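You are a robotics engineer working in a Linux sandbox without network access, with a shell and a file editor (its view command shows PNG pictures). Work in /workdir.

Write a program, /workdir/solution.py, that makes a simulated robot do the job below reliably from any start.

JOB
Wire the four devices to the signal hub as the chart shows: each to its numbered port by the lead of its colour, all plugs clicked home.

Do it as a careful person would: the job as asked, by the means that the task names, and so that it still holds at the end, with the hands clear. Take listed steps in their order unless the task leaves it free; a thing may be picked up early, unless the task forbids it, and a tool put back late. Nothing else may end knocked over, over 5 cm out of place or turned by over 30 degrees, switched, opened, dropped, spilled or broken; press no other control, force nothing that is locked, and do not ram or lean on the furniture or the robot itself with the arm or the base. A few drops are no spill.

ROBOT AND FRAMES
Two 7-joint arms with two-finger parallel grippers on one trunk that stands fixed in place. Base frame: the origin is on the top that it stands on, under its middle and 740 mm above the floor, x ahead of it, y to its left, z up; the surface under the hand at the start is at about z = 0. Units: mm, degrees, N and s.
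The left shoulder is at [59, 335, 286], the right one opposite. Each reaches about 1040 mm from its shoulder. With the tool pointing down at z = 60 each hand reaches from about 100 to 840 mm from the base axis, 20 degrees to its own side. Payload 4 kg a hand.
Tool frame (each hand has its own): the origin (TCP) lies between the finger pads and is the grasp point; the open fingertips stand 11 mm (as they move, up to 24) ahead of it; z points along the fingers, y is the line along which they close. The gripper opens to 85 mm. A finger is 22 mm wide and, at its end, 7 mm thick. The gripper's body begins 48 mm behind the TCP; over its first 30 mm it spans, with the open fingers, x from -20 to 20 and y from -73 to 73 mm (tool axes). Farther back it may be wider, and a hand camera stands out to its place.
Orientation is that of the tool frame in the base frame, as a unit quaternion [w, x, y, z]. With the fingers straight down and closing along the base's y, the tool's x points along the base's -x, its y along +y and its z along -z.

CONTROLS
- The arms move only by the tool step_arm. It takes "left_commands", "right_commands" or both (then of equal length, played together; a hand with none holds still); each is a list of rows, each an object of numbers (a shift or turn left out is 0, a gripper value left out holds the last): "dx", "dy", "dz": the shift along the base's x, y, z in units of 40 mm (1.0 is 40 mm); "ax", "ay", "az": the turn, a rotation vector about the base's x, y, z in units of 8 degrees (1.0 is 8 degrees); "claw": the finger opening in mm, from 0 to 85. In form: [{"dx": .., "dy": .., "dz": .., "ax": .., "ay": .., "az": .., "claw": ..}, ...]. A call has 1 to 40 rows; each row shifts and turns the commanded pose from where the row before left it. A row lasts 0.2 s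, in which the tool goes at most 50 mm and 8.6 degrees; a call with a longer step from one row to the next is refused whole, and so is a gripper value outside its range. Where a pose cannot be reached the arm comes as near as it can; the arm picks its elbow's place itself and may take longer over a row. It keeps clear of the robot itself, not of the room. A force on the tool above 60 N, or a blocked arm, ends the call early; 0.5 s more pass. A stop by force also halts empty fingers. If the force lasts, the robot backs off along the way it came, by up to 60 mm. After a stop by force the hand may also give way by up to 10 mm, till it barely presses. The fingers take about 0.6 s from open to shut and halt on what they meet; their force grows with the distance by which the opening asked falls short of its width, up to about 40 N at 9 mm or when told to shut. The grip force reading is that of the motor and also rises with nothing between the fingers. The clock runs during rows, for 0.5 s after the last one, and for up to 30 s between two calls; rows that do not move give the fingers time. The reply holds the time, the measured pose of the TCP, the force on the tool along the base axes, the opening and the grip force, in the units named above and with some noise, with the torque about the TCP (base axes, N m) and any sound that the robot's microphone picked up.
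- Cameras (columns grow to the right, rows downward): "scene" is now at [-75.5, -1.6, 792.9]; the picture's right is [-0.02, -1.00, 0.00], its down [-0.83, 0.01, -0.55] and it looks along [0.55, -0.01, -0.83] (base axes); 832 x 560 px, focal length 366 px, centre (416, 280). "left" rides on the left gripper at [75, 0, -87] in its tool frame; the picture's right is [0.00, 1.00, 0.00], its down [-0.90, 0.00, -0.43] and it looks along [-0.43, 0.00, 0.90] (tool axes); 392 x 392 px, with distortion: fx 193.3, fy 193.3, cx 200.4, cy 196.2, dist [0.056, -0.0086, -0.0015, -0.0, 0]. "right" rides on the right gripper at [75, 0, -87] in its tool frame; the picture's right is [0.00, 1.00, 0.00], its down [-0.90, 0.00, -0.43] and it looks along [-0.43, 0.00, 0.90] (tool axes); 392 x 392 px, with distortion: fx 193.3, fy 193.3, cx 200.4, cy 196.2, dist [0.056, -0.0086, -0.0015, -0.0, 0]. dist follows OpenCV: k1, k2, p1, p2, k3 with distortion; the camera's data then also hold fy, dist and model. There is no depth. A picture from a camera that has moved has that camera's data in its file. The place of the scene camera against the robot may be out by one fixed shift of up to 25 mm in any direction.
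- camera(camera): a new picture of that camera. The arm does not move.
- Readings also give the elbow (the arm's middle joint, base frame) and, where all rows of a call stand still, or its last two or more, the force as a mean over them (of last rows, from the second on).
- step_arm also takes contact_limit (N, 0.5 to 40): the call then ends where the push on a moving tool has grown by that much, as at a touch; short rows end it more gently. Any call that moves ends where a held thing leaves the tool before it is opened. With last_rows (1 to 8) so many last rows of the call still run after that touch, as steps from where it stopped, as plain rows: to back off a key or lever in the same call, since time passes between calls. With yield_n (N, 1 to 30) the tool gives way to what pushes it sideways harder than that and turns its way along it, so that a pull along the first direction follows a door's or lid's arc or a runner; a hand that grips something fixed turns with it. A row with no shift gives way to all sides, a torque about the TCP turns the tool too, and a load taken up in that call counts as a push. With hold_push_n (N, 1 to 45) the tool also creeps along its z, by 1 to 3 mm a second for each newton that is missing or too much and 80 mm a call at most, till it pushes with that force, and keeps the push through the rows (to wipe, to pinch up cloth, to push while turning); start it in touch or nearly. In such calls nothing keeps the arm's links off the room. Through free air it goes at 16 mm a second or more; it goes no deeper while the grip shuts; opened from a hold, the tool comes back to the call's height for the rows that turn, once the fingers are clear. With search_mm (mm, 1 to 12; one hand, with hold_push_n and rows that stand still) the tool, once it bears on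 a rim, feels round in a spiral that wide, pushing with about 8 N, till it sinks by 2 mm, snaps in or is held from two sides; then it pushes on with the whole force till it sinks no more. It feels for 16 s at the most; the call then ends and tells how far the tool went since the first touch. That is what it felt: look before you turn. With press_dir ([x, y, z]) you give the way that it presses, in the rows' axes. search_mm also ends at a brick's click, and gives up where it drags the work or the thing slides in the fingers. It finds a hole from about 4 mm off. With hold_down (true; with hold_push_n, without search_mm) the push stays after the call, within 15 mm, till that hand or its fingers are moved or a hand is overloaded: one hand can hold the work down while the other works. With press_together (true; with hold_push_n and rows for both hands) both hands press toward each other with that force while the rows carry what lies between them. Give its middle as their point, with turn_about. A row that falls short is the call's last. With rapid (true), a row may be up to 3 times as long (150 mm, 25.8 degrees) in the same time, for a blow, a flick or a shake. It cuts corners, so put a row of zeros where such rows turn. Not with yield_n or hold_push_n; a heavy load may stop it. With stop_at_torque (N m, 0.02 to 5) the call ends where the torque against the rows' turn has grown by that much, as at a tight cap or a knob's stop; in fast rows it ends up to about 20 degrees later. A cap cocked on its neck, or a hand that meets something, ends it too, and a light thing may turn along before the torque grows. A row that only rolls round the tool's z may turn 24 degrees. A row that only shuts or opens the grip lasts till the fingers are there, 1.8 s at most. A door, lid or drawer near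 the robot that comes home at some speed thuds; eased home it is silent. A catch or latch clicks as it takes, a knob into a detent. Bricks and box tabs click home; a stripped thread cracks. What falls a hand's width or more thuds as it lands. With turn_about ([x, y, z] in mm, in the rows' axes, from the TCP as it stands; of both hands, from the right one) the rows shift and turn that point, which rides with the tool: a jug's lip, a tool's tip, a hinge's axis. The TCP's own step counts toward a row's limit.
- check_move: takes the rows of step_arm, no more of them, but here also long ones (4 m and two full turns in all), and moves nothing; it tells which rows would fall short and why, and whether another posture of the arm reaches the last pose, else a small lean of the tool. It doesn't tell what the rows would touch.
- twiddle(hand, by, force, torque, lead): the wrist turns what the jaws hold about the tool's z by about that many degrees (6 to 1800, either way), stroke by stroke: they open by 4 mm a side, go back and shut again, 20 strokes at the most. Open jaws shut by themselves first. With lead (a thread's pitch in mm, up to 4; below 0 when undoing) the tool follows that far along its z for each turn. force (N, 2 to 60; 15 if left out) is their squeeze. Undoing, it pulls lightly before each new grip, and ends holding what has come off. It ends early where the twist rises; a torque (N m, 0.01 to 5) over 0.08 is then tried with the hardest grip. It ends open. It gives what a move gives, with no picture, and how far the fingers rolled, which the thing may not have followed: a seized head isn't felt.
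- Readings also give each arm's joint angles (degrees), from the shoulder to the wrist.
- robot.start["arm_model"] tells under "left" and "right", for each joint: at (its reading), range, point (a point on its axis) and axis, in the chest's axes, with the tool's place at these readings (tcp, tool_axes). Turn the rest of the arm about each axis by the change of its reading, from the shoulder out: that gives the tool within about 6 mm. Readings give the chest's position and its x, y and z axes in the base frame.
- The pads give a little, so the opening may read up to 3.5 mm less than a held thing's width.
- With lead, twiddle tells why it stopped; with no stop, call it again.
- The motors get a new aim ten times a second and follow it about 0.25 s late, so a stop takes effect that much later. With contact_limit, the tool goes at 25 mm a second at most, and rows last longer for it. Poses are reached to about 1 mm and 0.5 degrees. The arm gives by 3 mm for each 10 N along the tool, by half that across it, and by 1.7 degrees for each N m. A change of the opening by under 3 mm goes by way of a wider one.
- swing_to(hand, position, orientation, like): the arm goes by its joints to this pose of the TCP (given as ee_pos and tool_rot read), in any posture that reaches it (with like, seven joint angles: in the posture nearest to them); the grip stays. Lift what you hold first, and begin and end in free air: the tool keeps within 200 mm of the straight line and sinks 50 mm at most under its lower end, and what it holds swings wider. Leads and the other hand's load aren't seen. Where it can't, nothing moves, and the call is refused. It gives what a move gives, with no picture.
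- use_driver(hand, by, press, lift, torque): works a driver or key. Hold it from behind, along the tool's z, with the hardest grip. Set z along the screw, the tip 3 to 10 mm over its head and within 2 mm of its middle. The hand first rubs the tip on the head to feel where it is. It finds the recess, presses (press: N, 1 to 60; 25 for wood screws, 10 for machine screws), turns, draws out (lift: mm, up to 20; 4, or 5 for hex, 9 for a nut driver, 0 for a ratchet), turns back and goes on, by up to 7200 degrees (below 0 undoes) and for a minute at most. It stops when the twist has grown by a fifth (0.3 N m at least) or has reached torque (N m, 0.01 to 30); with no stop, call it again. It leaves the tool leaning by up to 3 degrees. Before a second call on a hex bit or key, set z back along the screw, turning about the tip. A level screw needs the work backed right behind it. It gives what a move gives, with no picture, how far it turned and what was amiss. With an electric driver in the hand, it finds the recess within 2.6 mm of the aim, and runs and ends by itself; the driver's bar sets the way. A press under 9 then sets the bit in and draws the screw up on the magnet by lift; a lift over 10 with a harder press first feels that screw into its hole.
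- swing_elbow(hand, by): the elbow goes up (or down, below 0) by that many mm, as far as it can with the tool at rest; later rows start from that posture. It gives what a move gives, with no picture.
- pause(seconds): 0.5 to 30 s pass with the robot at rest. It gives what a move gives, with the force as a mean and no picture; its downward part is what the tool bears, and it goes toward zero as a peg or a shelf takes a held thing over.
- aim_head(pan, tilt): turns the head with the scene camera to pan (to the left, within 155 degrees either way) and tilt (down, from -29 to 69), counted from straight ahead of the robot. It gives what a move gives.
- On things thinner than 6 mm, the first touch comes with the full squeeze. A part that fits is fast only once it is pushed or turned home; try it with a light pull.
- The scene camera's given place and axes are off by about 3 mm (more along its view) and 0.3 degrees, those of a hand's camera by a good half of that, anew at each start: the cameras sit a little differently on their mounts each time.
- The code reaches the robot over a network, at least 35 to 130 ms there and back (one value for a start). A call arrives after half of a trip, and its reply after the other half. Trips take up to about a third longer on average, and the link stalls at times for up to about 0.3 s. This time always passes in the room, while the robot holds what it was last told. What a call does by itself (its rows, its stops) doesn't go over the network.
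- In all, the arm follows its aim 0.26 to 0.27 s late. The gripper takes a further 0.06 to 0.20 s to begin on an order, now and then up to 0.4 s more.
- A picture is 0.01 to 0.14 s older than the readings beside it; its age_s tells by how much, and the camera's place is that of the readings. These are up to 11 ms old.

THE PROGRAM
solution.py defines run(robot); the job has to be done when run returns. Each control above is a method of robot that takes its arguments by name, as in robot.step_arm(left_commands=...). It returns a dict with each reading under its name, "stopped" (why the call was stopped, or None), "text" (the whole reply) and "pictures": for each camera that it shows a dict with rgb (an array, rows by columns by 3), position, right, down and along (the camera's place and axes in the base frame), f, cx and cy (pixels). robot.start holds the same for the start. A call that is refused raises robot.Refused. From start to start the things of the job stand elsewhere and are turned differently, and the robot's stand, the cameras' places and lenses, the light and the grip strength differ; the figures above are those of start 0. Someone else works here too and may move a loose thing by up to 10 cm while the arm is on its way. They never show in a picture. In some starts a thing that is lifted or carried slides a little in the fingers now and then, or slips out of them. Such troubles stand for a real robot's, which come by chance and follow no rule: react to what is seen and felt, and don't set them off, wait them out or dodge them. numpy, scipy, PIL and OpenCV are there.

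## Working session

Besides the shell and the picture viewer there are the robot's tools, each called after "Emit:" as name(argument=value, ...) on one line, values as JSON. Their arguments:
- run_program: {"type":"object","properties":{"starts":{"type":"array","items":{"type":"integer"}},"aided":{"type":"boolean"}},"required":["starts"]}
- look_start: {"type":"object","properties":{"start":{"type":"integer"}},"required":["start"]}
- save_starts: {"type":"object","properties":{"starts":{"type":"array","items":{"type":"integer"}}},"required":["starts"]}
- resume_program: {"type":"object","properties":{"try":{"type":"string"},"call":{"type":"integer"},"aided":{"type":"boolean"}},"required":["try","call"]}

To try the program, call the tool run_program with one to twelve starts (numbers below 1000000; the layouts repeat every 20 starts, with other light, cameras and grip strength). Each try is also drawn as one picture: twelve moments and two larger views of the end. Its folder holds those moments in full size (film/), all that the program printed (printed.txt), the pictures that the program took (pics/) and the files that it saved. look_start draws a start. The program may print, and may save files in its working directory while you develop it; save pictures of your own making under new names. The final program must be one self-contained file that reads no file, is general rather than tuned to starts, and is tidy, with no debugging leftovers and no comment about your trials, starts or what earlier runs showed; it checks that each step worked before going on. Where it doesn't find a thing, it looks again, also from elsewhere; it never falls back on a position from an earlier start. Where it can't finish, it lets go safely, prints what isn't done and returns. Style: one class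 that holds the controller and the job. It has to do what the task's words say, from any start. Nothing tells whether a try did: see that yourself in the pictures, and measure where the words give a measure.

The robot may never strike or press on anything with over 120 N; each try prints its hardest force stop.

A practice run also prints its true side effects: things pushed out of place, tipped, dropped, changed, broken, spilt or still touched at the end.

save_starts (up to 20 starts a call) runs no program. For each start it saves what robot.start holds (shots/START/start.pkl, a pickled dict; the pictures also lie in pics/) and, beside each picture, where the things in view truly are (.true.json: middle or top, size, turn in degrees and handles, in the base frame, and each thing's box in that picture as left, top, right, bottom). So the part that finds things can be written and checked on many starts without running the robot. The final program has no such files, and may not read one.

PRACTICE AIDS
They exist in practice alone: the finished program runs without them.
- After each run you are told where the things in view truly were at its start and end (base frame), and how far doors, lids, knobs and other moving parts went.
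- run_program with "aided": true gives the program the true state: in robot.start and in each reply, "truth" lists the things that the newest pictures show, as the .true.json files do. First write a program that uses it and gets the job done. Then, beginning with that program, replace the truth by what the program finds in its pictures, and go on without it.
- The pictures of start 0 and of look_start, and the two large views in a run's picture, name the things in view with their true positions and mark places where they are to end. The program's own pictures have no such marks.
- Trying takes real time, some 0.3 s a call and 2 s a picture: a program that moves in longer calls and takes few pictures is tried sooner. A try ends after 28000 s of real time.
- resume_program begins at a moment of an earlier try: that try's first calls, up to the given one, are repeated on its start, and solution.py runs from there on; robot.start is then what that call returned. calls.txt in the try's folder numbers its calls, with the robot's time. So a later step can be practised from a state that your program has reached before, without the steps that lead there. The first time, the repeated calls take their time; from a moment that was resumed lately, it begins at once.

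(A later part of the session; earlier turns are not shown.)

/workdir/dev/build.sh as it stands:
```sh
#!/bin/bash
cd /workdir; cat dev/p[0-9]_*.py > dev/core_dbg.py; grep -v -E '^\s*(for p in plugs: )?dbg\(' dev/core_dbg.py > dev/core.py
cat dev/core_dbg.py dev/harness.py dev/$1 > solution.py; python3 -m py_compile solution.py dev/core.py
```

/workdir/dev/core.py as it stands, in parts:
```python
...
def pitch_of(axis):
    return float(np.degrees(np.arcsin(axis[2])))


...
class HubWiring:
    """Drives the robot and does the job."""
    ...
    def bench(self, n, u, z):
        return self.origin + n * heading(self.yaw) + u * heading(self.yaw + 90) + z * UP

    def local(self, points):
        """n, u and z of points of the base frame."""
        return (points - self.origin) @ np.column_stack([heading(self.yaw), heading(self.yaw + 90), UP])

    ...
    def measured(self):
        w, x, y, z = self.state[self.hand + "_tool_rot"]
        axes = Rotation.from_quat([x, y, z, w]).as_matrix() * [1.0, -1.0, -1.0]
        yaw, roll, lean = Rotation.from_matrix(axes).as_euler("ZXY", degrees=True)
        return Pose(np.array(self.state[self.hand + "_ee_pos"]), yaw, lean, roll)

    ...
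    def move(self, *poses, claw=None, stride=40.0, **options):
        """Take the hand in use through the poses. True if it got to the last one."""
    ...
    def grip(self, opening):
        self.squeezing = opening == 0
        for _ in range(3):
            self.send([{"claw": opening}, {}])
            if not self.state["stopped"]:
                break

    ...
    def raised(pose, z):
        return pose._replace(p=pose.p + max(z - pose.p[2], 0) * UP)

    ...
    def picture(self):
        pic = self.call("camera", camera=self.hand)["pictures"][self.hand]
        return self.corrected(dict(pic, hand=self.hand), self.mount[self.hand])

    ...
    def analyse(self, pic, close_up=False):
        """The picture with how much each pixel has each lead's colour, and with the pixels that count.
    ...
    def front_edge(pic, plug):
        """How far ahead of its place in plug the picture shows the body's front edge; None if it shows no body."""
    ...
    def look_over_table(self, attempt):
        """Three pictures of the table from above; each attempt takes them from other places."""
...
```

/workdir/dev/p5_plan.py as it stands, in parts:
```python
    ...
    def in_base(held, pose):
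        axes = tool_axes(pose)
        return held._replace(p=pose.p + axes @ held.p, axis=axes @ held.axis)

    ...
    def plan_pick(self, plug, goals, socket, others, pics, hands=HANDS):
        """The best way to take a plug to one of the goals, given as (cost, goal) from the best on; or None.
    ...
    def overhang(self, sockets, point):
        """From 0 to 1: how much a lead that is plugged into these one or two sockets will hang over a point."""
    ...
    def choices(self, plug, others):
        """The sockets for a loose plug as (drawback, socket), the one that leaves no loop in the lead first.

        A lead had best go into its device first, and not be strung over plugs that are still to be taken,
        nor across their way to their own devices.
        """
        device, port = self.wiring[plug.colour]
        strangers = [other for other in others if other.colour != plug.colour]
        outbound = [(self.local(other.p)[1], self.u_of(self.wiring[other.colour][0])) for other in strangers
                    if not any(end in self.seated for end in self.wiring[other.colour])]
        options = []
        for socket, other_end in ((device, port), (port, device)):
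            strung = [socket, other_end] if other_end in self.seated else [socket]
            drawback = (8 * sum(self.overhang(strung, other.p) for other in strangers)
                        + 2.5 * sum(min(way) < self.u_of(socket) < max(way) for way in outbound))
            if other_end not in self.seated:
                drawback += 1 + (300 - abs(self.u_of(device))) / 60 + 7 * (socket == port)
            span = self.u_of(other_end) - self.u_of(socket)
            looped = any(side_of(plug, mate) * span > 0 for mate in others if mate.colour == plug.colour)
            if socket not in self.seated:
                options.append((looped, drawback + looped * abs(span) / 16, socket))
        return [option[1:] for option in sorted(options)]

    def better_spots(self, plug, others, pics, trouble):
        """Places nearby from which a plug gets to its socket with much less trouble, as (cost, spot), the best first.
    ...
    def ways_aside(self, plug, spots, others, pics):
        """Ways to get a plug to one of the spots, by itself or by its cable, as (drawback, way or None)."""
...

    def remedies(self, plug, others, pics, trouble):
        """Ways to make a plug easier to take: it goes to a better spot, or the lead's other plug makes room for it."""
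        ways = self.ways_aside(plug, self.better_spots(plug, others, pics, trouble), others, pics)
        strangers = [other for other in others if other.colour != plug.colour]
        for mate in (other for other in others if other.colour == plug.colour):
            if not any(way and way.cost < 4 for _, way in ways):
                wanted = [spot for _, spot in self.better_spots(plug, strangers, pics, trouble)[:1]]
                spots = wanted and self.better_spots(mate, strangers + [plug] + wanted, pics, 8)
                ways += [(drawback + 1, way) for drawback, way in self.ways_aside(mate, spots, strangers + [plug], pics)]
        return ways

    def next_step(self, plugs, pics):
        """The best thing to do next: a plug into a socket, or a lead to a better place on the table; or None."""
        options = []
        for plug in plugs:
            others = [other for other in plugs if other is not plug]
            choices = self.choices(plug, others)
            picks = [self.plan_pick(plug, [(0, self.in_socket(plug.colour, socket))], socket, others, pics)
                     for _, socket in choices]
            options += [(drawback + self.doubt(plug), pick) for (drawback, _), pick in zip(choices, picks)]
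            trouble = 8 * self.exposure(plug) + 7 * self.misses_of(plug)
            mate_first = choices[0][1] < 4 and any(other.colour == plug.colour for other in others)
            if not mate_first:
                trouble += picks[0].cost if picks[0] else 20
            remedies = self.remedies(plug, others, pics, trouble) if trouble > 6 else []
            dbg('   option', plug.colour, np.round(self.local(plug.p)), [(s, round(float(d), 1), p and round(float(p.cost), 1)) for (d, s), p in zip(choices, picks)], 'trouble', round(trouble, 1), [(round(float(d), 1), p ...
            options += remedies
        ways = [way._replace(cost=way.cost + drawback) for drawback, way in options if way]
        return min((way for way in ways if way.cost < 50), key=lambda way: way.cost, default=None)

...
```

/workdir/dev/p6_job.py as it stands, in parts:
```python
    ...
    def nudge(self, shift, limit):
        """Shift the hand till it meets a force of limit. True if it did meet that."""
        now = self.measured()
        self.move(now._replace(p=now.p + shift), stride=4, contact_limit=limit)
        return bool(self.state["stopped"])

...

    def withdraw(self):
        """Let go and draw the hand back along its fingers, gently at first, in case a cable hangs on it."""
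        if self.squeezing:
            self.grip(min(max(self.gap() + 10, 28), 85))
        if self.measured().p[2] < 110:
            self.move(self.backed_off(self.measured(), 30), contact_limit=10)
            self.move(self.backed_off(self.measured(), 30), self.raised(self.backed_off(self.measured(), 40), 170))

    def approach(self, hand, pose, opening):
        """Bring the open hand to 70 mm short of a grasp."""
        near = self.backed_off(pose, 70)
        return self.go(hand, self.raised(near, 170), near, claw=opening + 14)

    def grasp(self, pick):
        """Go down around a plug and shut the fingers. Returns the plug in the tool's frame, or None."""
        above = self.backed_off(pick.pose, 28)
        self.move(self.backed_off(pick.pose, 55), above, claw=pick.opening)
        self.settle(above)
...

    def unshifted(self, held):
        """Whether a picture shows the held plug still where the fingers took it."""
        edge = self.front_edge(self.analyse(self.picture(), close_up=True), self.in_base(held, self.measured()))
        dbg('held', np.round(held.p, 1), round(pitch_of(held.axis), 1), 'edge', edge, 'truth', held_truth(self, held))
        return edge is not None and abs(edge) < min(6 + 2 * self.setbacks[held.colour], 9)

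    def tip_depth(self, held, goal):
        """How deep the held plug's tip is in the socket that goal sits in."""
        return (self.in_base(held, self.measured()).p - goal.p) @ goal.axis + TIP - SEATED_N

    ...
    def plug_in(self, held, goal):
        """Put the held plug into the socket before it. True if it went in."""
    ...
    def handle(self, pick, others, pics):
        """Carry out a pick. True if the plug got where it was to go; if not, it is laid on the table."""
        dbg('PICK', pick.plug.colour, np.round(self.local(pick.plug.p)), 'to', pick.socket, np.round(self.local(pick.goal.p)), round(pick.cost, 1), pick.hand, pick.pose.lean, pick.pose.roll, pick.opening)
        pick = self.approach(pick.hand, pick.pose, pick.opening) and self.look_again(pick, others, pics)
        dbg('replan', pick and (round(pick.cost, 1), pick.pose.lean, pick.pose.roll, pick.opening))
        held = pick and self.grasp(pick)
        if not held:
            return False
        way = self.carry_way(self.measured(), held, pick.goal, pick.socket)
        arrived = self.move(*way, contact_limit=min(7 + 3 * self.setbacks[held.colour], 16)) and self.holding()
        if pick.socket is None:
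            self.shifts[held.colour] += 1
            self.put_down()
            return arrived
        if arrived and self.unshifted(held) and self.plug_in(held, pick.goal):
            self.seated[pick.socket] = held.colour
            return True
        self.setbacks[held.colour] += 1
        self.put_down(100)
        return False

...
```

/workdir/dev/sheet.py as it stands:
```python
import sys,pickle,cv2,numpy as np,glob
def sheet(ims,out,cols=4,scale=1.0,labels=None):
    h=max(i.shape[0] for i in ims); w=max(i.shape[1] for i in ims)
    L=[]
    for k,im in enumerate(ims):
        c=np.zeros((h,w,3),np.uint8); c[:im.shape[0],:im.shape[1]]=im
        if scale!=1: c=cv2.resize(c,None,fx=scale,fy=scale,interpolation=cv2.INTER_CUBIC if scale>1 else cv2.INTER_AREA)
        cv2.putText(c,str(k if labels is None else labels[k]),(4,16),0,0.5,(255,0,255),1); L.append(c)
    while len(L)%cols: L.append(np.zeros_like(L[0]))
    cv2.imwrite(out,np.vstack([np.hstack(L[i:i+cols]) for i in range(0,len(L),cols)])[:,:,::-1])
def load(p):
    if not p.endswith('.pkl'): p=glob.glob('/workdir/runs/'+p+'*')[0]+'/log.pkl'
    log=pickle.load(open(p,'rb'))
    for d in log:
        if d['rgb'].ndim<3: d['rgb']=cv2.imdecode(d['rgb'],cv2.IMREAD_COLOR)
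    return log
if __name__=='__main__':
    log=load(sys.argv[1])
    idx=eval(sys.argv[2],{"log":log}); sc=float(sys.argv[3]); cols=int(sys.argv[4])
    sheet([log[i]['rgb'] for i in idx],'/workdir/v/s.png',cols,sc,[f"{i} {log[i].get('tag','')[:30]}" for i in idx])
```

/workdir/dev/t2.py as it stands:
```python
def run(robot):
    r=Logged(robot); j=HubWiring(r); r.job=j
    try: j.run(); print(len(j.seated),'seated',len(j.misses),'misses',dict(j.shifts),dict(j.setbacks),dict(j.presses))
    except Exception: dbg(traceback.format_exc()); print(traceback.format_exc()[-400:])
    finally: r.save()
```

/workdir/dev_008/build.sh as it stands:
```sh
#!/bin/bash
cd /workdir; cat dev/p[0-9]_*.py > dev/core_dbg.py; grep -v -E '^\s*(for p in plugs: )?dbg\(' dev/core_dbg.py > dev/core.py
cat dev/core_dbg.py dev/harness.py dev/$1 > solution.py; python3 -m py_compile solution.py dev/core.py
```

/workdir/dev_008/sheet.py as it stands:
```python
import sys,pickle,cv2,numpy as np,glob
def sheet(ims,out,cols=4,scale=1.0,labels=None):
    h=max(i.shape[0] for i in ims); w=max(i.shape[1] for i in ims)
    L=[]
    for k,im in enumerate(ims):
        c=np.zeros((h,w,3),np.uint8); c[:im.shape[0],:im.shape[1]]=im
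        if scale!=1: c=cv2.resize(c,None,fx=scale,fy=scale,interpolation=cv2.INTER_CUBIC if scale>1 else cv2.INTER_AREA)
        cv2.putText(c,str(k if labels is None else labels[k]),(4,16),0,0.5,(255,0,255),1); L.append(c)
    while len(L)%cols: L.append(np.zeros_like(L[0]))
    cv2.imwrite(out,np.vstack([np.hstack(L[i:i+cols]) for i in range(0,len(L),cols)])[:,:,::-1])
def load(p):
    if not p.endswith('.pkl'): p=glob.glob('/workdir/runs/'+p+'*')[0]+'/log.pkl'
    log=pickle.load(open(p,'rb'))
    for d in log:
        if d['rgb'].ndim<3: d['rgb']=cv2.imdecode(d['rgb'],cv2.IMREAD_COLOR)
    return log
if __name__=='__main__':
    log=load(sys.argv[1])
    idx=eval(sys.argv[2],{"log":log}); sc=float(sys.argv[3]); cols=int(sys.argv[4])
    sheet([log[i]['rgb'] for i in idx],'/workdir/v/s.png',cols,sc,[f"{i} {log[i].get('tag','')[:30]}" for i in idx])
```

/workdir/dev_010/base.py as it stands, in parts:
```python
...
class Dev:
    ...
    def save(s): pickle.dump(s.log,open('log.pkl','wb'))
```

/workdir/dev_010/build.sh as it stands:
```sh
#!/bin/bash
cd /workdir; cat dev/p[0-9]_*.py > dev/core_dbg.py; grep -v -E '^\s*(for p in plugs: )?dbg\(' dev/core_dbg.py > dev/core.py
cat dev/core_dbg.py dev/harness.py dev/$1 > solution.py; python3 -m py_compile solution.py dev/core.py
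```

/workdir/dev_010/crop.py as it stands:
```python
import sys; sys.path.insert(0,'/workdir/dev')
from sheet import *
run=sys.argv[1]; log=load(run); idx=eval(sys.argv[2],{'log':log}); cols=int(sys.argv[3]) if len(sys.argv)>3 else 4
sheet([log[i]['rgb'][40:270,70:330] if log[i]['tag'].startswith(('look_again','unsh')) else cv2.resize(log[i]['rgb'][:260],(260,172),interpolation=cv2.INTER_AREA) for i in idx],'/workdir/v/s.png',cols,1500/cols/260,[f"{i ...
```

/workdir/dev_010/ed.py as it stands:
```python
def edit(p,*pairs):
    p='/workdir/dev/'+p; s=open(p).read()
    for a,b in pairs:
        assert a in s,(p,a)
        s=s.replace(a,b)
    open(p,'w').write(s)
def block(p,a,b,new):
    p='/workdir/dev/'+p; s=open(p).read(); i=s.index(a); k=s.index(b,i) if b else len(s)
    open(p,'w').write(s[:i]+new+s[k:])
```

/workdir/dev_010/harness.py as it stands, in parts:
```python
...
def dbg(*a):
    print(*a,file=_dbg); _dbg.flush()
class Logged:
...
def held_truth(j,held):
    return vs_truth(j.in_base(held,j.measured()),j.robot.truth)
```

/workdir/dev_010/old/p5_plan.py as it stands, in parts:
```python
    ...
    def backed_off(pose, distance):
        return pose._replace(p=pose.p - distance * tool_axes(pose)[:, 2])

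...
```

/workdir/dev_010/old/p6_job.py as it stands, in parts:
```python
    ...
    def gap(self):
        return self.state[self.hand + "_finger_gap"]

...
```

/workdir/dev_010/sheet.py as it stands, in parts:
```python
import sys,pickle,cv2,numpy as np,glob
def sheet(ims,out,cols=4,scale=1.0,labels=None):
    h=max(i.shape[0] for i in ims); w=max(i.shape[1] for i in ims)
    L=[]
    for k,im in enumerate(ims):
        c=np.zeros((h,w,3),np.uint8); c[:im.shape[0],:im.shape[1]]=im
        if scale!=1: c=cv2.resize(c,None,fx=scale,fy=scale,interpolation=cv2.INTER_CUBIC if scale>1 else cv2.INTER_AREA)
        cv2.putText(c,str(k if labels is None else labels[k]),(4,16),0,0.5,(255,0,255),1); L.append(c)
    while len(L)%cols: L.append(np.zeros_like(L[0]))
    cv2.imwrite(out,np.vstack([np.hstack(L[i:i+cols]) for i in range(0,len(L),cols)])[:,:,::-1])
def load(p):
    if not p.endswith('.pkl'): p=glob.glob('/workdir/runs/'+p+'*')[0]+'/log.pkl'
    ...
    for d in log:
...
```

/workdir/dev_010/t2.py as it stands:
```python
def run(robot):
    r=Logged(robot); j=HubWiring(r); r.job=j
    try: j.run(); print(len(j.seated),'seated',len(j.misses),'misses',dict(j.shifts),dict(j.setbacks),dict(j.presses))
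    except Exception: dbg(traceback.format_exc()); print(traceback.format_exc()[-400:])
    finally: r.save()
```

View /workdir/v/s.png

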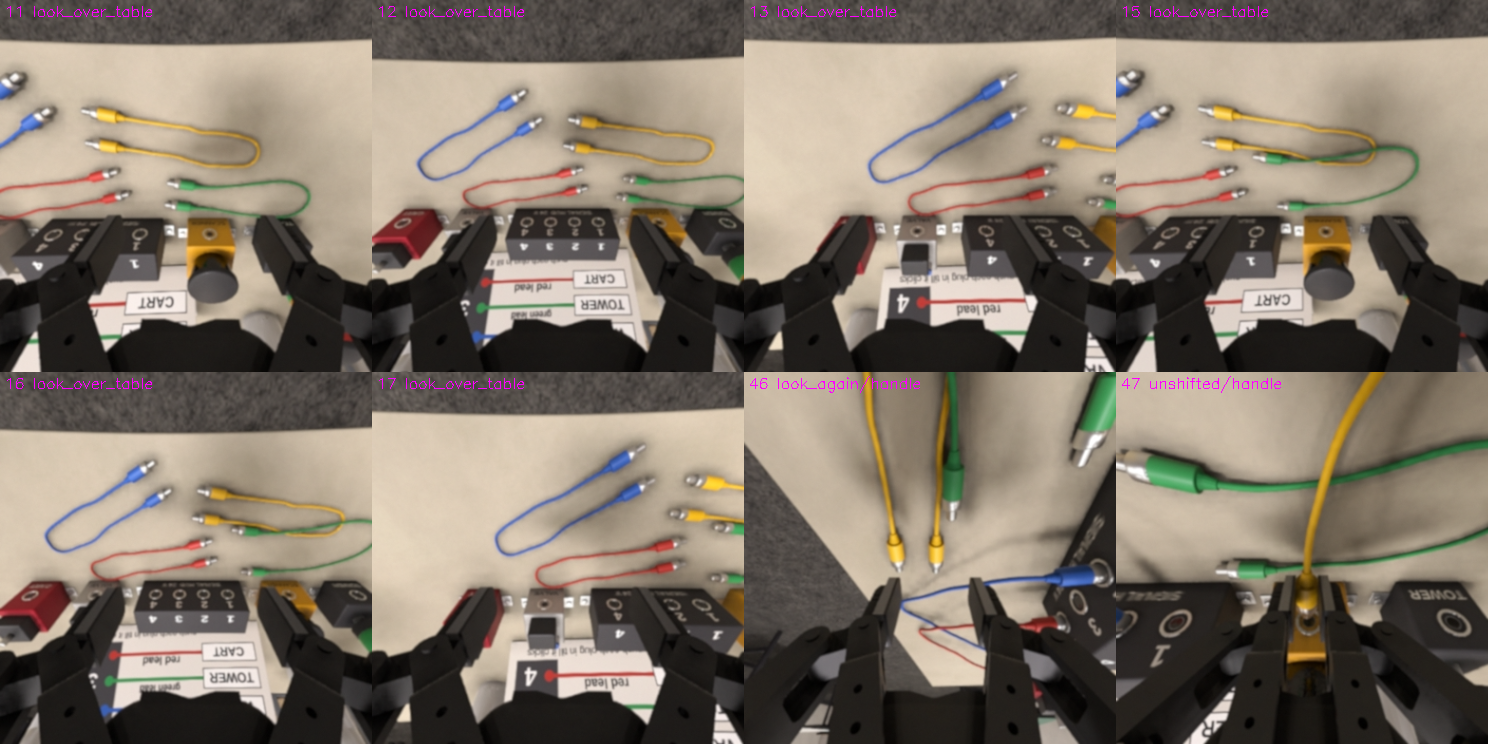

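```bash
cd /workdir/dev && python3 - <<'EOF'
from ed import *
block('p5_plan.py','''    def remedies(''','''    def next_step(''','''    def remedies(self, plug, others, pics, trouble):
        """Ways to make a plug easier to take: it goes to a better spot, or its mate makes room for that."""
        ways = self.ways_aside(plug, self.better_spots(plug, others, pics, trouble), others, pics)
        mate = next((other for other in others if other.colour == plug.colour), None)
        if mate is None or any(way and way.cost < 4 for _, way in ways):
            return ways
        strangers = [other for other in others if other is not mate]
        spots = self.better_spots(plug, strangers, pics, trouble)
        wanted = spots and self.plan_pick(plug, spots, None, strangers, [])
        if wanted:
            spots = self.better_spots(mate, strangers + [plug, wanted.goal], pics, 8)
            ways += [(drawback + 1, way) for drawback, way in self.ways_aside(mate, spots, strangers + [plug], pics)]
        return ways

''')
edit('p5_plan.py',('drawback = (8 * sum(self.overhang(strung, other.p) for other in strangers)','drawback = ((5 + 3 * len(strung)) * sum(self.overhang(strung, other.p) for other in strangers)'))
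block('p6_job.py','''    def unshifted(''','''    def tip_depth(''','''    def check_hold(self, held):
        """The held plug as a picture shows it; None if it is far from where the fingers took it."""
        edge = self.front_edge(self.analyse(self.picture(), close_up=True), self.in_base(held, self.measured()))
        dbg('held', np.round(held.p, 1), round(pitch_of(held.axis), 1), 'edge', edge, 'truth', held_truth(self, held))
        if edge is None or abs(edge) > min(6 + 2 * self.setbacks[held.colour], 9):
            return None
        return held._replace(p=held.p + 0.7 * edge * held.axis)

''')
edit('p6_job.py',('''        if arrived and self.unshifted(held) and self.plug_in(held, pick.goal):
            self.seated[pick.socket] = held.colour
            return True
        self.setbacks[held.colour] += 1
''','''        held = arrived and self.check_hold(held)
        if held and self.plug_in(held, pick.goal):
            self.seated[pick.socket] = pick.plug.colour
            return True
        self.setbacks[pick.plug.colour] += 1
'''))
block('p6_job.py','''    def withdraw(''','''    def approach(''','''    def withdraw(self):
        """Let go and draw the hand back along its fingers. A cable that hangs on them is given slack."""
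        if self.squeezing:
            self.grip(min(max(self.gap() + 10, 28), 85))
        for _ in range(4):
            now = self.measured()
            if now.p[2] > 150:
                return
            clear = self.backed_off(now, 30 * (now.p[2] < 110))
            if self.move(clear, self.raised(self.backed_off(clear, 30), 170), contact_limit=6):
                return
            self.in_doubt = True
            n, u, _ = self.local(self.origin + self.state[self.hand + "_contact_force"])
            dbg('snag', np.round([n, u, _], 1))
            self.nudge(self.bench(max(75 - self.local(self.measured().p)[0], 0), 40 * np.sign(u), -5) - self.origin, 6)

''')
EOF
sed -i "s/'look_again','unsh'/'look_again','unsh','check_hold'/" crop.py
cat t3.py; cat > t3.py <<'EOF'
def run(robot):
    r=Logged(robot); j=HubWiring(r); r.job=j
    log=pickle.load(open('/workdir/runs/012_start4507/log.pkl','rb'))
    j.__dict__.update(log[61]['job']); j.squeezing=False
    try:
        j.withdraw(); j.picture(); j.look_over_table(0)
    except Exception: dbg(traceback.format_exc()); print(traceback.format_exc()[-400:])
    finally: r.save()
EOF
sed -n 240,248p ../runs/012_start4507/calls.txt | cut -c1-140
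```

```text
def run(robot):
    r=Logged(robot); j=HubWiring(r); r.job=j
    log=pickle.load(open('/workdir/runs/008_start16/log.pkl','rb'))
    import os
    hand='left' if robot.start['left_finger_gap']<20 else 'right'
    i,sock,col=(45,5,'blue') if hand=='left' else (57,6,'yellow')
    j.__dict__.update(log[i]['job']); j.hand=hand
    goal=j.in_socket(col,sock)
    def show(tag):
        m=j.measured(); print(tag,np.round(j.local(m.p),1),round(m.lean,1),round(m.yaw-j.yaw,1),j.state[hand+'_contact_force'],j.state.get('heard'),(j.state.get('stopped') or '')[:60],round(j.state['time'],1))
    show('start')
    V=3
    if V==2:
        for k in range(3):
            j.send([{}]*8,hold_push_n=20,yield_n=2,press_dir=goal.axis.tolist()); show('yield')
            if 'snap' in j.sounds: break
    if V==3:
        for tilt in (0,4,4,4,4,-20,-4):
            turn=heading(j.yaw+90)*tilt/8/4
            j.send([dict(ax=turn[0],ay=turn[1])]*4+[{}],hold_push_n=20,press_dir=goal.axis.tolist(),turn_about=(j.sockets[sock]-j.measured().p).tolist()); show(f'tilt {tilt}')
            if 'snap' in j.sounds: break
    j.grip(28); j.withdraw()
240 542.5 s camera
241 543.7 s step_arm
242 545.7 s step_arm
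243 547.7 s step_arm
244 549.1 s step_arm
245 551.2 s step_arm
246 552.7 s step_arm
247 554.7 s step_arm
248 556.2 s step_arm
```

```bash
cd /workdir/dev && ./build.sh t3.py
```

```text
(no output)
```

Emit:
resume_program(try="012_start4507", call=244, aided=true)

```text
start 4507: the program ran to its end; ended at 565 s after 10 calls; force stops 0; side effects: none; picture: runs/013_start4507/film.png
truly, at the start (base frame, mm): yellow lead middle [533.0, -156.0, 3.0]; yellow plug middle [534.0, -27.0, 8.0], turned 170.0 degrees; yellow plug middle [576.0, -34.0, 8.0], turned 170.0 degrees; green lead middle [439.0, -260.0, 3.0]; green plug middle [430.0, -130.0, 8.0], turned -9.0 degrees; green plug middle [471.0, -137.0, 8.0], turned -9.0 degrees; blue lead middle [524.0, 175.0, 3.0]; blue plug middle [568.0, 53.0, 8.0], turned 29.0 degrees; blue plug middle [605.0, 74.0, 8.0], turned 29.0 degrees; red lead middle [440.0, 107.0, 3.0]; red plug middle [448.0, -23.0, 8.0], turned -164.0 degrees; red plug middle [488.0, -12.0, 8.0], turned 15.0 degrees; wiring chart middle [170.0, 49.0, 133.0], turned 93.0 degrees
truly, at the end (base frame, mm): yellow lead middle [503.0, -56.0, 46.0]; yellow plug middle [415.0, -179.0, 45.0], turned 94.0 degrees; yellow plug middle [416.0, -67.0, 45.0], turned 96.0 degrees; green lead middle [543.0, -29.0, 13.0]; green plug middle [423.0, -108.0, 8.0], turned -81.0 degrees; green plug middle [415.0, 22.0, 45.0], turned 104.0 degrees; blue lead middle [530.0, 81.0, 23.0]; blue plug middle [415.0, 180.0, 46.0], turned -82.0 degrees; blue plug middle [415.0, -22.0, 45.0], turned 83.0 degrees; red lead middle [526.0, 180.0, 25.0]; red plug middle [414.0, 295.0, 45.0], turned 95.0 degrees; red plug middle [415.0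, 68.0, 46.0], turned 80.0 degrees; wiring chart middle [170.0, 49.0, 133.0], turned 93.0 degrees
```

```bash
cd /workdir/dev && cut -c1-200 ../runs/013_start4507/dbg.txt; python3 sheet.py 013_start4507 "[0,1,2,3]" 0.95 4
```

```text
  #1 t552 step_ r withdraw p[40, 18, 113] q[14, 58, -49, 70, 26, 78, -59] F[1.0, -4.4, -2.3] g26.8  stopped in row 2 (right hand): CONTACT l
snag [ 1.  -4.4 -2.3]
  #2 t556 step_ r nudge/withdraw p[74, -20, 108] q[10, 59, -48, 68, 27, 80, -54] F[0.0, 0.1, -0.1] g27.8  
  #3 t559 step_ r withdraw p[92, -21, 170] q[11, 57, -49, 59, 25, 90, -51] F[0.1, -0.2, -0.7] g27.8  
  [pic 0] #4  
  #5 t561 step_ r go/look_over_table p[132, -150, 193] q[-6, 44, -50, 80, 31, 74, -45] F[0.0, 0.0, -0.3] g85.1  
  [pic 1] #6 look_over_table 
  #7 t563 step_ r go/look_over_table p[161, -1, 226] q[17, 56, -46, 44, 32, 95, -48] F[0.6, -0.2, -0.5] g85.1  
  [pic 2] #8 look_over_table 
  #9 t565 step_ r go/look_over_table p[131, 150, 193] q[38, 65, -42, 24, 36, 98, -54] F[0.6, -0.3, 0.0] g85.1  
  [pic 3] #10 look_over_table 
real 34 cpu 0
```

View /workdir/v/s.png

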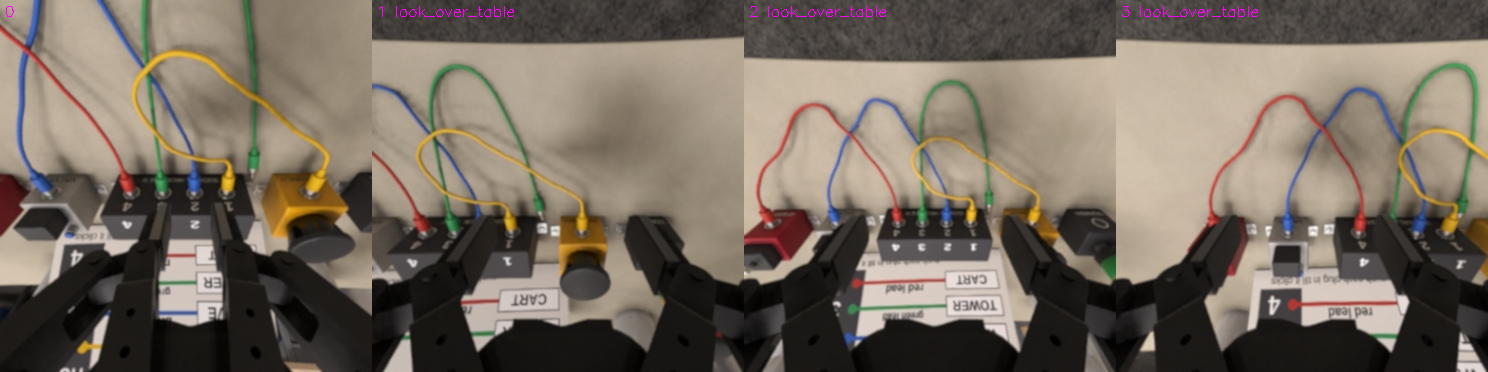

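```bash
cd /workdir/dev && ./build.sh t2.py && cat > /tmp/e13.py <<'EOF'
import sys; sys.path.insert(0,'/workdir/dev')
from sheet import *
import glob,os,numpy as np,re
for d in sorted(glob.glob('/workdir/runs/01[12]_*')):
    log=load(os.path.basename(d)); first={}; out=[]
    k=next((i for i,p in enumerate(log) if p['tag'].startswith('look_again')),len(log)-1)
    for i,p in enumerate(log):
        for t in p['truth'] or []:
            if ('lead' in t['name'] and i<=k) or 'chart' in t['name']:
                c=np.array(t['centre']); f=first.setdefault(t['name'],c)
                if np.linalg.norm(c-f)>4: out.append((i,t['name'],np.round(c-f).tolist())); first[t['name']]=c
    held=[np.array(re.findall(r'-?\d+\.\d*',l.split('truth')[1]),float) for l in open(d+'/dbg.txt') if l.startswith('held') and 'truth None' not in l]
    print(os.path.basename(d),out, np.abs(np.array(held)).max(0)[[0,1,2,4]] if held else '')
EOF
python3 /tmp/e13.py
```

```text
011_start1 [] [1.8 0.5 0.8 1. ]
011_start10 [] [1.1 0.4 0.7 1. ]
011_start14 [] [1.7 0.3 0.7 1. ]
011_start16 [] [1.6 0.5 0.5 0. ]
011_start18 [] [1.  0.5 0.7 1. ]
011_start6 [] [1.8 0.5 0.6 0. ]
012_start10115 [] [1.9 0.5 0.7 0. ]
012_start1100 [] [1.6 0.6 0.6 5. ]
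012_start11217 [] [1.8 0.3 1.4 5. ]
012_start12319 [] [1.7 0.5 1.  1. ]
012_start2303 [] [1.7 0.4 0.4 1. ]
012_start3404 [] [2.1 0.3 1.4 3. ]
012_start4507 [] [3.4 1.  0.4 1. ]
012_start5608 [] [4.1 1.4 0.8 0. ]
012_start6709 [] [2.5 0.7 0.6 2. ]
012_start7811 [] [6.1 2.1 0.9 4. ]
012_start8912 [] 
012_start9013 [] [3.7 0.4 0.6 1. ]
```

Emit:
run_program(starts=[20007,20112,20209,20311,20408,20517,20614,20702,20805,20916,21018,21106], aided=false)

```text
start 20007: the program ran to its end; ended at 682 s after 288 calls; force stops 0; side effects: none; picture: runs/014_start20007/film.png
truly, at the start (base frame, mm): yellow lead middle [533.0, -157.0, 3.0]; yellow plug middle [534.0, -27.0, 8.0], turned 170.0 degrees; yellow plug middle [576.0, -35.0, 8.0], turned 170.0 degrees; green lead middle [439.0, -260.0, 3.0]; green plug middle [430.0, -131.0, 8.0], turned -9.0 degrees; green plug middle [471.0, -137.0, 8.0], turned -9.0 degrees; blue lead middle [524.0, 174.0, 3.0]; blue plug middle [568.0, 53.0, 8.0], turned 29.0 degrees; blue plug middle [605.0, 74.0, 8.0], turned 29.0 degrees; red lead middle [440.0, 107.0, 3.0]; red plug middle [448.0, -23.0, 8.0], turned -165.0 degrees; red plug middle [488.0, -12.0, 8.0], turned 15.0 degrees; wiring chart middle [170.0, 49.0, 133.0], turned 93.0 degrees
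truly, at the end (base frame, mm): yellow lead middle [537.0, -133.0, 24.0]; yellow plug middle [415.0, -180.0, 45.0], turned 91.0 degrees; yellow plug middle [415.0, -68.0, 46.0], turned 92.0 degrees; green lead middle [508.0, -139.0, 33.0]; green plug middle [415.0, -300.0, 45.0], turned 90.0 degrees; green plug middle [415.0, 22.0, 46.0], turned 97.0 degrees; blue lead middle [526.0, 90.0, 16.0]; blue plug middle [415.0, 180.0, 45.0], turned -37.0 degrees; blue plug middle [416.0, -22.0, 44.0], turned 127.0 degrees; red lead middle [495.0, 189.0, 42.0]; red plug middle [415.0, 295.0, 46.0], turned -83.0 degrees; red plug middle [415.0, 67.0, 45.0], turned -90.0 degrees
All four devices are wired as the chart shows.
8 seated 1 misses {'green': 2, 'red': 2, 'blue': 1} {} {}

start 20112: the program ran to its end; ended at 500 s after 234 calls; force stops 0; side effects: none; picture: runs/014_start20112/film.png
truly, at the start (base frame, mm): yellow lead middle [635.0, -37.0, 3.0]; yellow plug middle [535.0, 46.0, 8.0], turned -139.0 degrees; yellow plug middle [567.0, 73.0, 8.0], turned -139.0 degrees; green lead middle [554.0, -88.0, 3.0]; green plug middle [441.0, -25.0, 8.0], turned 52.0 degrees; green plug middle [467.0, 8.0, 8.0], turned 52.0 degrees; blue lead middle [348.0, 305.0, 3.0]; blue plug middle [399.0, 185.0, 8.0], turned 36.0 degrees; blue plug middle [436.0, 212.0, 8.0], turned -145.0 degrees; red lead middle [373.0, 196.0, 4.0]; red plug middle [452.0, 83.0, 8.0], turned 42.0 degrees; red plug middle [479.0, 134.0, 8.0], turned 44.0 degrees; wiring chart middle [286.0, -237.0, 133.0], turned 140.0 degrees
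truly, at the end (base frame, mm): yellow lead middle [541.0, 9.0, 24.0]; yellow plug middle [491.0, -117.0, 45.0], turned 165.0 degrees; yellow plug middle [412.0, -38.0, 45.0], turned 136.0 degrees; green lead middle [524.0, -25.0, 24.0]; green plug middle [576.0, -202.0, 45.0], turned -44.0 degrees; green plug middle [348.0, 26.0, 45.0], turned -47.0 degrees; blue lead middle [389.0, 148.0, 23.0]; blue plug middle [237.0, 138.0, 45.0], turned -30.0 degrees; blue plug middle [380.0, -6.0, 45.0], turned 138.0 degrees; red lead middle [316.0, 216.0, 24.0]; red plug middle [156.0, 219.0, 45.0], turned -44.0 degrees; red plug middle [316.0, 58.0, 45.0], turned -48.0 degrees
All four devices are wired as the chart shows.
8 seated 0 misses {'blue': 1, 'red': 1} {} {}

start 20209: the program ran to its end; ended at 698 s after 288 calls; force stops 0; side effects: none; picture: runs/014_start20209/film.png
truly, at the start (base frame, mm): yellow lead middle [485.0, -197.0, 3.0]; yellow plug middle [465.0, -69.0, 8.0], turned -180.0 degrees; yellow plug middle [507.0, -69.0, 8.0], turned 180.0 degrees; green lead middle [448.0, -304.0, 4.0]; green plug middle [446.0, -172.0, 8.0], turned -9.0 degrees; green plug middle [496.0, -184.0, 8.0], turned -15.0 degrees; blue lead middle [645.0, 118.0, 0.0]; blue plug middle [568.0, 14.0, 8.0], turned 152.0 degrees; blue plug middle [605.0, -5.0, 8.0], turned 152.0 degrees; red lead middle [533.0, 26.0, 3.0]; red plug middle [548.0, -79.0, 8.0], turned 165.0 degrees; red plug middle [588.0, -90.0, 8.0], turned -15.0 degrees; wiring chart middle [168.0, -20.0, 133.0], turned 89.0 degrees
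truly, at the end (base frame, mm): yellow lead middle [539.0, -225.0, 24.0]; yellow plug middle [415.0, -280.0, 45.0], turned 84.0 degrees; yellow plug middle [415.0, -168.0, 46.0], turned 105.0 degrees; green lead middle [503.0, -238.0, 25.0]; green plug middle [415.0, -400.0, 45.0], turned 85.0 degrees; green plug middle [415.0, -78.0, 46.0], turned 101.0 degrees; blue lead middle [530.0, -18.0, 23.0]; blue plug middle [415.0, 80.0, 45.0], turned 89.0 degrees; blue plug middle [415.0, -122.0, 45.0], turned 91.0 degrees; red lead middle [476.0, 92.0, 33.0]; red plug middle [414.0, 195.0, 45.0], turned 90.0 degrees; red plug middle [415.0, -32.0, 45.0], turned 91.0 degrees
All four devices are wired as the chart shows.
8 seated 1 misses {'blue': 1, 'yellow': 1, 'green': 2} {'green': 1} {}

start 20311: the program ran to its end; ended at 515 s after 239 calls; force stops 0; side effects: none; picture: runs/014_start20311/film.png
truly, at the start (base frame, mm): yellow lead middle [590.0, -298.0, 3.0]; yellow plug middle [540.0, -178.0, 8.0], turned -166.0 degrees; yellow plug middle [580.0, -169.0, 8.0], turned -166.0 degrees; green lead middle [431.0, -280.0, 3.0]; green plug middle [445.0, -149.0, 8.0], turned -27.0 degrees; green plug middle [482.0, -168.0, 8.0], turned -27.0 degrees; blue lead middle [549.0, 146.0, 3.0]; blue plug middle [543.0, 15.0, 8.0], turned 14.0 degrees; blue plug middle [584.0, 25.0, 8.0], turned 14.0 degrees; red lead middle [486.0, 261.0, 3.0]; red plug middle [476.0, 132.0, 8.0], turned -175.0 degrees; red plug middle [518.0, 136.0, 8.0], turned 5.0 degrees; wiring chart middle [169.0, -36.0, 133.0], turned 87.0 degrees
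truly, at the end (base frame, mm): yellow lead middle [538.0, -123.0, 21.0]; yellow plug middle [415.0, -180.0, 45.0], turned -95.0 degrees; yellow plug middle [415.0, -67.0, 45.0], turned 91.0 degrees; green lead middle [504.0, -139.0, 32.0]; green plug middle [415.0, -300.0, 45.0], turned 105.0 degrees; green plug middle [415.0, 22.0, 45.0], turned 93.0 degrees; blue lead middle [530.0, 75.0, 24.0]; blue plug middle [415.0, 180.0, 46.0], turned -79.0 degrees; blue plug middle [415.0, -22.0, 45.0], turned 93.0 degrees; red lead middle [520.0, 179.0, 25.0]; red plug middle [414.0, 295.0, 45.0], turned -90.0 degrees; red plug middle [415.0, 68.0, 45.0], turned 91.0 degrees
All four devices are wired as the chart shows.
8 seated 0 misses {'green': 2} {} {}

start 20408: the program ran to its end; ended at 2140 s after 1296 calls; force stops 0; side effects: none; picture: runs/014_start20408/film.png
truly, at the start (base frame, mm): yellow lead middle [548.0, -118.0, 3.0]; yellow plug middle [549.0, 13.0, 8.0], turned 166.0 degrees; yellow plug middle [590.0, 2.0, 8.0], turned 166.0 degrees; green lead middle [448.0, -276.0, 3.0]; green plug middle [468.0, -148.0, 8.0], turned -20.0 degrees; green plug middle [508.0, -161.0, 8.0], turned -19.0 degrees; blue lead middle [587.0, 276.0, 3.0]; blue plug middle [573.0, 148.0, 8.0], turned 3.0 degrees; blue plug middle [615.0, 150.0, 8.0], turned 2.0 degrees; red lead middle [486.0, 268.0, 3.0]; red plug middle [434.0, 150.0, 8.0], turned 166.0 degrees; red plug middle [474.0, 140.0, 8.0], turned -15.0 degrees; wiring chart middle [168.0, -17.0, 133.0], turned 89.0 degrees
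truly, at the end (base frame, mm): yellow lead middle [536.0, -121.0, 21.0]; yellow plug middle [415.0, -180.0, 46.0], turned -107.0 degrees; yellow plug middle [415.0, -68.0, 46.0], turned 103.0 degrees; green lead middle [503.0, -138.0, 26.0]; green plug middle [415.0, -300.0, 45.0], turned -92.0 degrees; green plug middle [415.0, 22.0, 45.0], turned 92.0 degrees; blue lead middle [602.0, 196.0, -24.0]; blue plug middle [417.0, 181.0, 44.0], turned -178.0 degrees; red lead middle [527.0, 182.0, 24.0]; red plug middle [415.0, 294.0, 45.0], turned -101.0 degrees; red plug middle [415.0, 68.0, 45.0], turned 89.0 degrees
Not done: the plugs could not all be put in. Leads not yet wired: blue.
7 seated 0 misses {'red': 1, 'blue': 33} {} {5: 2}

start 20517: the program ran to its end; ended at 606 s after 266 calls; force stops 0; side effects: none; picture: runs/014_start20517/film.png
truly, at the start (base frame, mm): yellow lead middle [552.0, -178.0, 4.0]; yellow plug middle [572.0, -50.0, 8.0], turned -15.0 degrees; yellow plug middle [613.0, -63.0, 8.0], turned -16.0 degrees; green lead middle [529.0, -192.0, 6.0]; green plug middle [471.0, -65.0, 8.0], turned 18.0 degrees; green plug middle [522.0, -73.0, 8.0], turned 43.0 degrees; blue lead middle [523.0, 145.0, 3.0]; blue plug middle [514.0, 16.0, 8.0], turned 29.0 degrees; blue plug middle [551.0, 36.0, 8.0], turned 29.0 degrees; red lead middle [490.0, 333.0, 3.0]; red plug middle [464.0, 207.0, 8.0], turned 178.0 degrees; red plug middle [506.0, 205.0, 8.0], turned -2.0 degrees; wiring chart middle [193.0, -14.0, 133.0], turned 81.0 degrees
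truly, at the end (base frame, mm): yellow lead middle [509.0, -74.0, 31.0]; yellow plug middle [415.0, -130.0, 45.0], turned 91.0 degrees; yellow plug middle [415.0, -18.0, 44.0], turned 93.0 degrees; green lead middle [504.0, -89.0, 37.0]; green plug middle [415.0, -249.0, 45.0], turned 94.0 degrees; green plug middle [415.0, 72.0, 45.0], turned -92.0 degrees; blue lead middle [527.0, 116.0, 23.0]; blue plug middle [415.0, 28.0, 45.0], turned -97.0 degrees; red lead middle [524.0, 228.0, 25.0]; red plug middle [415.0, 345.0, 46.0], turned -80.0 degrees; red plug middle [415.0, 118.0, 46.0], turned -79.0 degrees
All four devices are wired as the chart shows.
8 seated 0 misses {'blue': 2, 'green': 2} {} {}

start 20614: the program ran to its end; ended at 825 s after 384 calls; force stops 0; side effects: none; picture: runs/014_start20614/film.png
truly, at the start (base frame, mm): yellow lead middle [360.0, -278.0, 3.0]; yellow plug middle [413.0, -160.0, 8.0], turned 147.0 degrees; yellow plug middle [448.0, -184.0, 8.0], turned 147.0 degrees; green lead middle [399.0, -83.0, 3.0]; green plug middle [498.0, 0.0, 8.0], turned -60.0 degrees; green plug middle [519.0, -36.0, 8.0], turned -60.0 degrees; blue lead middle [732.0, 186.0, 5.0]; blue plug middle [657.0, 81.0, 8.0], turned 138.0 degrees; blue plug middle [694.0, 63.0, 8.0], turned 152.0 degrees; red lead middle [666.0, 165.0, 3.0]; red plug middle [540.0, 138.0, 8.0], turned -69.0 degrees; red plug middle [555.0, 99.0, 8.0], turned -72.0 degrees; wiring chart middle [297.0, 274.0, 133.0], turned 53.0 degrees
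truly, at the end (base frame, mm): yellow lead middle [433.0, -117.0, 25.0]; yellow plug middle [307.0, -67.0, 45.0], turned 48.0 degrees; yellow plug middle [387.0, 13.0, 45.0], turned 45.0 degrees; green lead middle [397.0, -101.0, 24.0]; green plug middle [223.0, -152.0, 45.0], turned 47.0 degrees; green plug middle [450.0, 76.0, 46.0], turned 51.0 degrees; blue lead middle [588.0, 67.0, 30.0]; blue plug middle [562.0, 187.0, 45.0], turned 41.0 degrees; blue plug middle [419.0, 44.0, 45.0], turned 42.0 degrees; red lead middle [632.0, 107.0, 22.0]; red plug middle [643.0, 268.0, 46.0], turned 33.0 degrees; red plug middle [483.0, 107.0, 44.0], turned 63.0 degrees; wiring chart middle [297.0, 274.0, 133.0], turned 53.0 degrees
All four devices are wired as the chart shows.
8 seated 3 misses {'red': 6, 'blue': 1} {'red': 1} {3: 1}

start 20702: the program ran to its end; ended at 453 s after 188 calls; force stops 0; side effects: none; picture: runs/014_start20702/film.png
truly, at the start (base frame, mm): yellow lead middle [486.0, -191.0, 2.0]; yellow plug middle [515.0, -65.0, 8.0], turned -22.0 degrees; yellow plug middle [554.0, -81.0, 8.0], turned -22.0 degrees; green lead middle [283.0, -139.0, 3.0]; green plug middle [394.0, -70.0, 8.0], turned -73.0 degrees; green plug middle [406.0, -110.0, 8.0], turned -73.0 degrees; blue lead middle [688.0, 82.0, 5.0]; blue plug middle [597.0, -10.0, 8.0], turned 141.0 degrees; blue plug middle [635.0, -37.0, 8.0], turned 147.0 degrees; red lead middle [637.0, 64.0, 8.0]; red plug middle [507.0, 44.0, 8.0], turned 95.0 degrees; red plug middle [527.0, 20.0, 9.0], turned 108.0 degrees; wiring chart middle [249.0, 208.0, 133.0], turned 54.0 degrees
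truly, at the end (base frame, mm): yellow lead middle [433.0, -117.0, 25.0]; yellow plug middle [307.0, -67.0, 45.0], turned 48.0 degrees; yellow plug middle [387.0, 12.0, 46.0], turned 55.0 degrees; green lead middle [398.0, -100.0, 24.0]; green plug middle [450.0, 76.0, 45.0], turned 49.0 degrees; blue lead middle [581.0, 51.0, 23.0]; blue plug middle [562.0, 187.0, 45.0], turned 40.0 degrees; blue plug middle [419.0, 44.0, 45.0], turned -133.0 degrees; red lead middle [616.0, 96.0, 25.0]; red plug middle [643.0, 269.0, 45.0], turned 37.0 degrees; red plug middle [482.0, 108.0, 45.0], turned -131.0 degrees
All four devices are wired as the chart shows.
8 seated 0 misses {} {} {}

start 20805: the program ran to its end; ended at 605 s after 281 calls; force stops 0; side effects: none; picture: runs/014_start20805/film.png
truly, at the start (base frame, mm): yellow lead middle [614.0, -66.0, 3.0]; yellow plug middle [547.0, 44.0, 8.0], turned -154.0 degrees; yellow plug middle [585.0, 60.0, 8.0], turned -158.0 degrees; green lead middle [571.0, 23.0, 8.0]; green plug middle [458.0, 83.0, 8.0], turned 57.0 degrees; green plug middle [481.0, 119.0, 8.0], turned 57.0 degrees; blue lead middle [351.0, 283.0, 3.0]; blue plug middle [422.0, 175.0, 8.0], turned 43.0 degrees; blue plug middle [453.0, 203.0, 8.0], turned 42.0 degrees; red lead middle [209.0, 228.0, 3.0]; red plug middle [297.0, 134.0, 8.0], turned -127.0 degrees; red plug middle [323.0, 167.0, 8.0], turned 52.0 degrees; wiring chart middle [280.0, -213.0, 133.0], turned 139.0 degrees
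truly, at the end (base frame, mm): yellow lead middle [542.0, 7.0, 22.0]; yellow plug middle [491.0, -117.0, 45.0], turned -56.0 degrees; yellow plug middle [412.0, -37.0, 45.0], turned 123.0 degrees; green lead middle [526.0, -25.0, 31.0]; green plug middle [576.0, -202.0, 45.0], turned 140.0 degrees; green plug middle [348.0, 26.0, 45.0], turned 134.0 degrees; blue lead middle [361.0, 163.0, 28.0]; blue plug middle [237.0, 138.0, 45.0], turned -53.0 degrees; blue plug middle [380.0, -5.0, 45.0], turned 133.0 degrees; red lead middle [323.0, 205.0, 24.0]; red plug middle [156.0, 219.0, 46.0], turned -39.0 degrees; red plug middle [318.0, 59.0, 44.0], turned 155.0 degrees
All four devices are wired as the chart shows.
8 seated 4 misses {'red': 2} {} {}

start 20916: the program ran to its end; ended at 541 s after 249 calls; force stops 0; side effects: none; picture: runs/014_start20916/film.png
truly, at the start (base frame, mm): yellow lead middle [571.0, -124.0, 3.0]; yellow plug middle [497.0, -18.0, 8.0], turned -154.0 degrees; yellow plug middle [535.0, 0.0, 8.0], turned -154.0 degrees; green lead middle [429.0, -280.0, 3.0]; green plug middle [448.0, -150.0, 8.0], turned -34.0 degrees; green plug middle [483.0, -173.0, 8.0], turned -34.0 degrees; blue lead middle [559.0, 205.0, 3.0]; blue plug middle [551.0, 76.0, 8.0], turned -2.0 degrees; blue plug middle [593.0, 81.0, 8.0], turned 8.0 degrees; red lead middle [494.0, 274.0, 3.0]; red plug middle [456.0, 150.0, 8.0], turned 171.0 degrees; red plug middle [496.0, 146.0, 8.0], turned -7.0 degrees; wiring chart middle [188.0, 18.0, 133.0], turned 95.0 degrees
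truly, at the end (base frame, mm): yellow lead middle [538.0, -128.0, 23.0]; yellow plug middle [415.0, -180.0, 45.0], turned -103.0 degrees; yellow plug middle [415.0, -68.0, 45.0], turned 95.0 degrees; green lead middle [503.0, -137.0, 30.0]; green plug middle [415.0, -300.0, 45.0], turned -96.0 degrees; green plug middle [415.0, 22.0, 45.0], turned 104.0 degrees; blue lead middle [530.0, 80.0, 25.0]; blue plug middle [415.0, 180.0, 46.0], turned -73.0 degrees; blue plug middle [415.0, -22.0, 45.0], turned 80.0 degrees; red lead middle [526.0, 182.0, 24.0]; red plug middle [415.0, 295.0, 45.0], turned -82.0 degrees; red plug middle [415.0, 68.0, 46.0], turned -74.0 degrees
All four devices are wired as the chart shows.
8 seated 0 misses {'green': 2, 'yellow': 1} {} {}

start 21018: the program ran to its end; ended at 569 s after 276 calls; force stops 0; side effects: none; picture: runs/014_start21018/film.png
truly, at the start (base frame, mm): yellow lead middle [605.0, -48.0, 3.0]; yellow plug middle [487.0, 6.0, 8.0], turned -124.0 degrees; yellow plug middle [511.0, 40.0, 8.0], turned -124.0 degrees; green lead middle [638.0, -180.0, 3.0]; green plug middle [542.0, -93.0, 8.0], turned 39.0 degrees; green plug middle [574.0, -68.0, 8.0], turned 40.0 degrees; blue lead middle [432.0, 231.0, 3.0]; blue plug middle [471.0, 108.0, 8.0], turned 27.0 degrees; blue plug middle [508.0, 127.0, 8.0], turned -153.0 degrees; red lead middle [229.0, 159.0, 3.0]; red plug middle [334.0, 80.0, 8.0], turned -104.0 degrees; red plug middle [344.0, 120.0, 8.0], turned 76.0 degrees; wiring chart middle [228.0, -185.0, 133.0], turned 129.0 degrees
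truly, at the end (base frame, mm): yellow lead middle [612.0, -62.0, 28.0]; yellow plug middle [562.0, -188.0, 46.0], turned 154.0 degrees; yellow plug middle [482.0, -108.0, 45.0], turned 136.0 degrees; green lead middle [591.0, -105.0, 31.0]; green plug middle [647.0, -272.0, 46.0], turned 149.0 degrees; green plug middle [419.0, -44.0, 45.0], turned 137.0 degrees; blue lead middle [458.0, 79.0, 23.0]; blue plug middle [308.0, 67.0, 46.0], turned 120.0 degrees; blue plug middle [450.0, -76.0, 45.0], turned 133.0 degrees; red lead middle [384.0, 145.0, 25.0]; red plug middle [226.0, 148.0, 45.0], turned 133.0 degrees; red plug middle [386.0, -12.0, 45.0], turned 141.0 degrees
All four devices are wired as the chart shows.
8 seated 1 misses {'red': 2, 'blue': 1} {'red': 1} {}

start 21106: the program ran to its end; ended at 481 s after 219 calls; force stops 0; side effects: none; picture: runs/014_start21106/film.png
truly, at the start (base frame, mm): yellow lead middle [514.0, -138.0, 4.0]; yellow plug middle [460.0, -18.0, 8.0], turned -171.0 degrees; yellow plug middle [502.0, -14.0, 8.0], turned 6.0 degrees; green lead middle [548.0, -211.0, 3.0]; green plug middle [512.0, -87.0, 8.0], turned -173.0 degrees; green plug middle [553.0, -82.0, 8.0], turned 7.0 degrees; blue lead middle [647.0, 236.0, 0.0]; blue plug middle [571.0, 132.0, 8.0], turned 153.0 degrees; blue plug middle [608.0, 113.0, 8.0], turned 153.0 degrees; red lead middle [519.0, 202.0, 3.0]; red plug middle [481.0, 78.0, 8.0], turned 172.0 degrees; red plug middle [522.0, 72.0, 8.0], turned -8.0 degrees; wiring chart middle [174.0, 24.0, 133.0], turned 92.0 degrees
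truly, at the end (base frame, mm): yellow lead middle [536.0, -118.0, 22.0]; yellow plug middle [415.0, -180.0, 45.0], turned -93.0 degrees; yellow plug middle [415.0, -68.0, 45.0], turned 95.0 degrees; green lead middle [504.0, -139.0, 30.0]; green plug middle [415.0, -300.0, 46.0], turned 98.0 degrees; green plug middle [415.0, 22.0, 45.0], turned 103.0 degrees; blue lead middle [529.0, 82.0, 24.0]; blue plug middle [415.0, 180.0, 45.0], turned 90.0 degrees; blue plug middle [415.0, -22.0, 45.0], turned 91.0 degrees; red lead middle [526.0, 182.0, 25.0]; red plug middle [415.0, 295.0, 46.0], turned -66.0 degrees; red plug middle [415.0, 68.0, 45.0], turned 80.0 degrees
All four devices are wired as the chart shows.
8 seated 0 misses {'yellow': 1} {} {}
```

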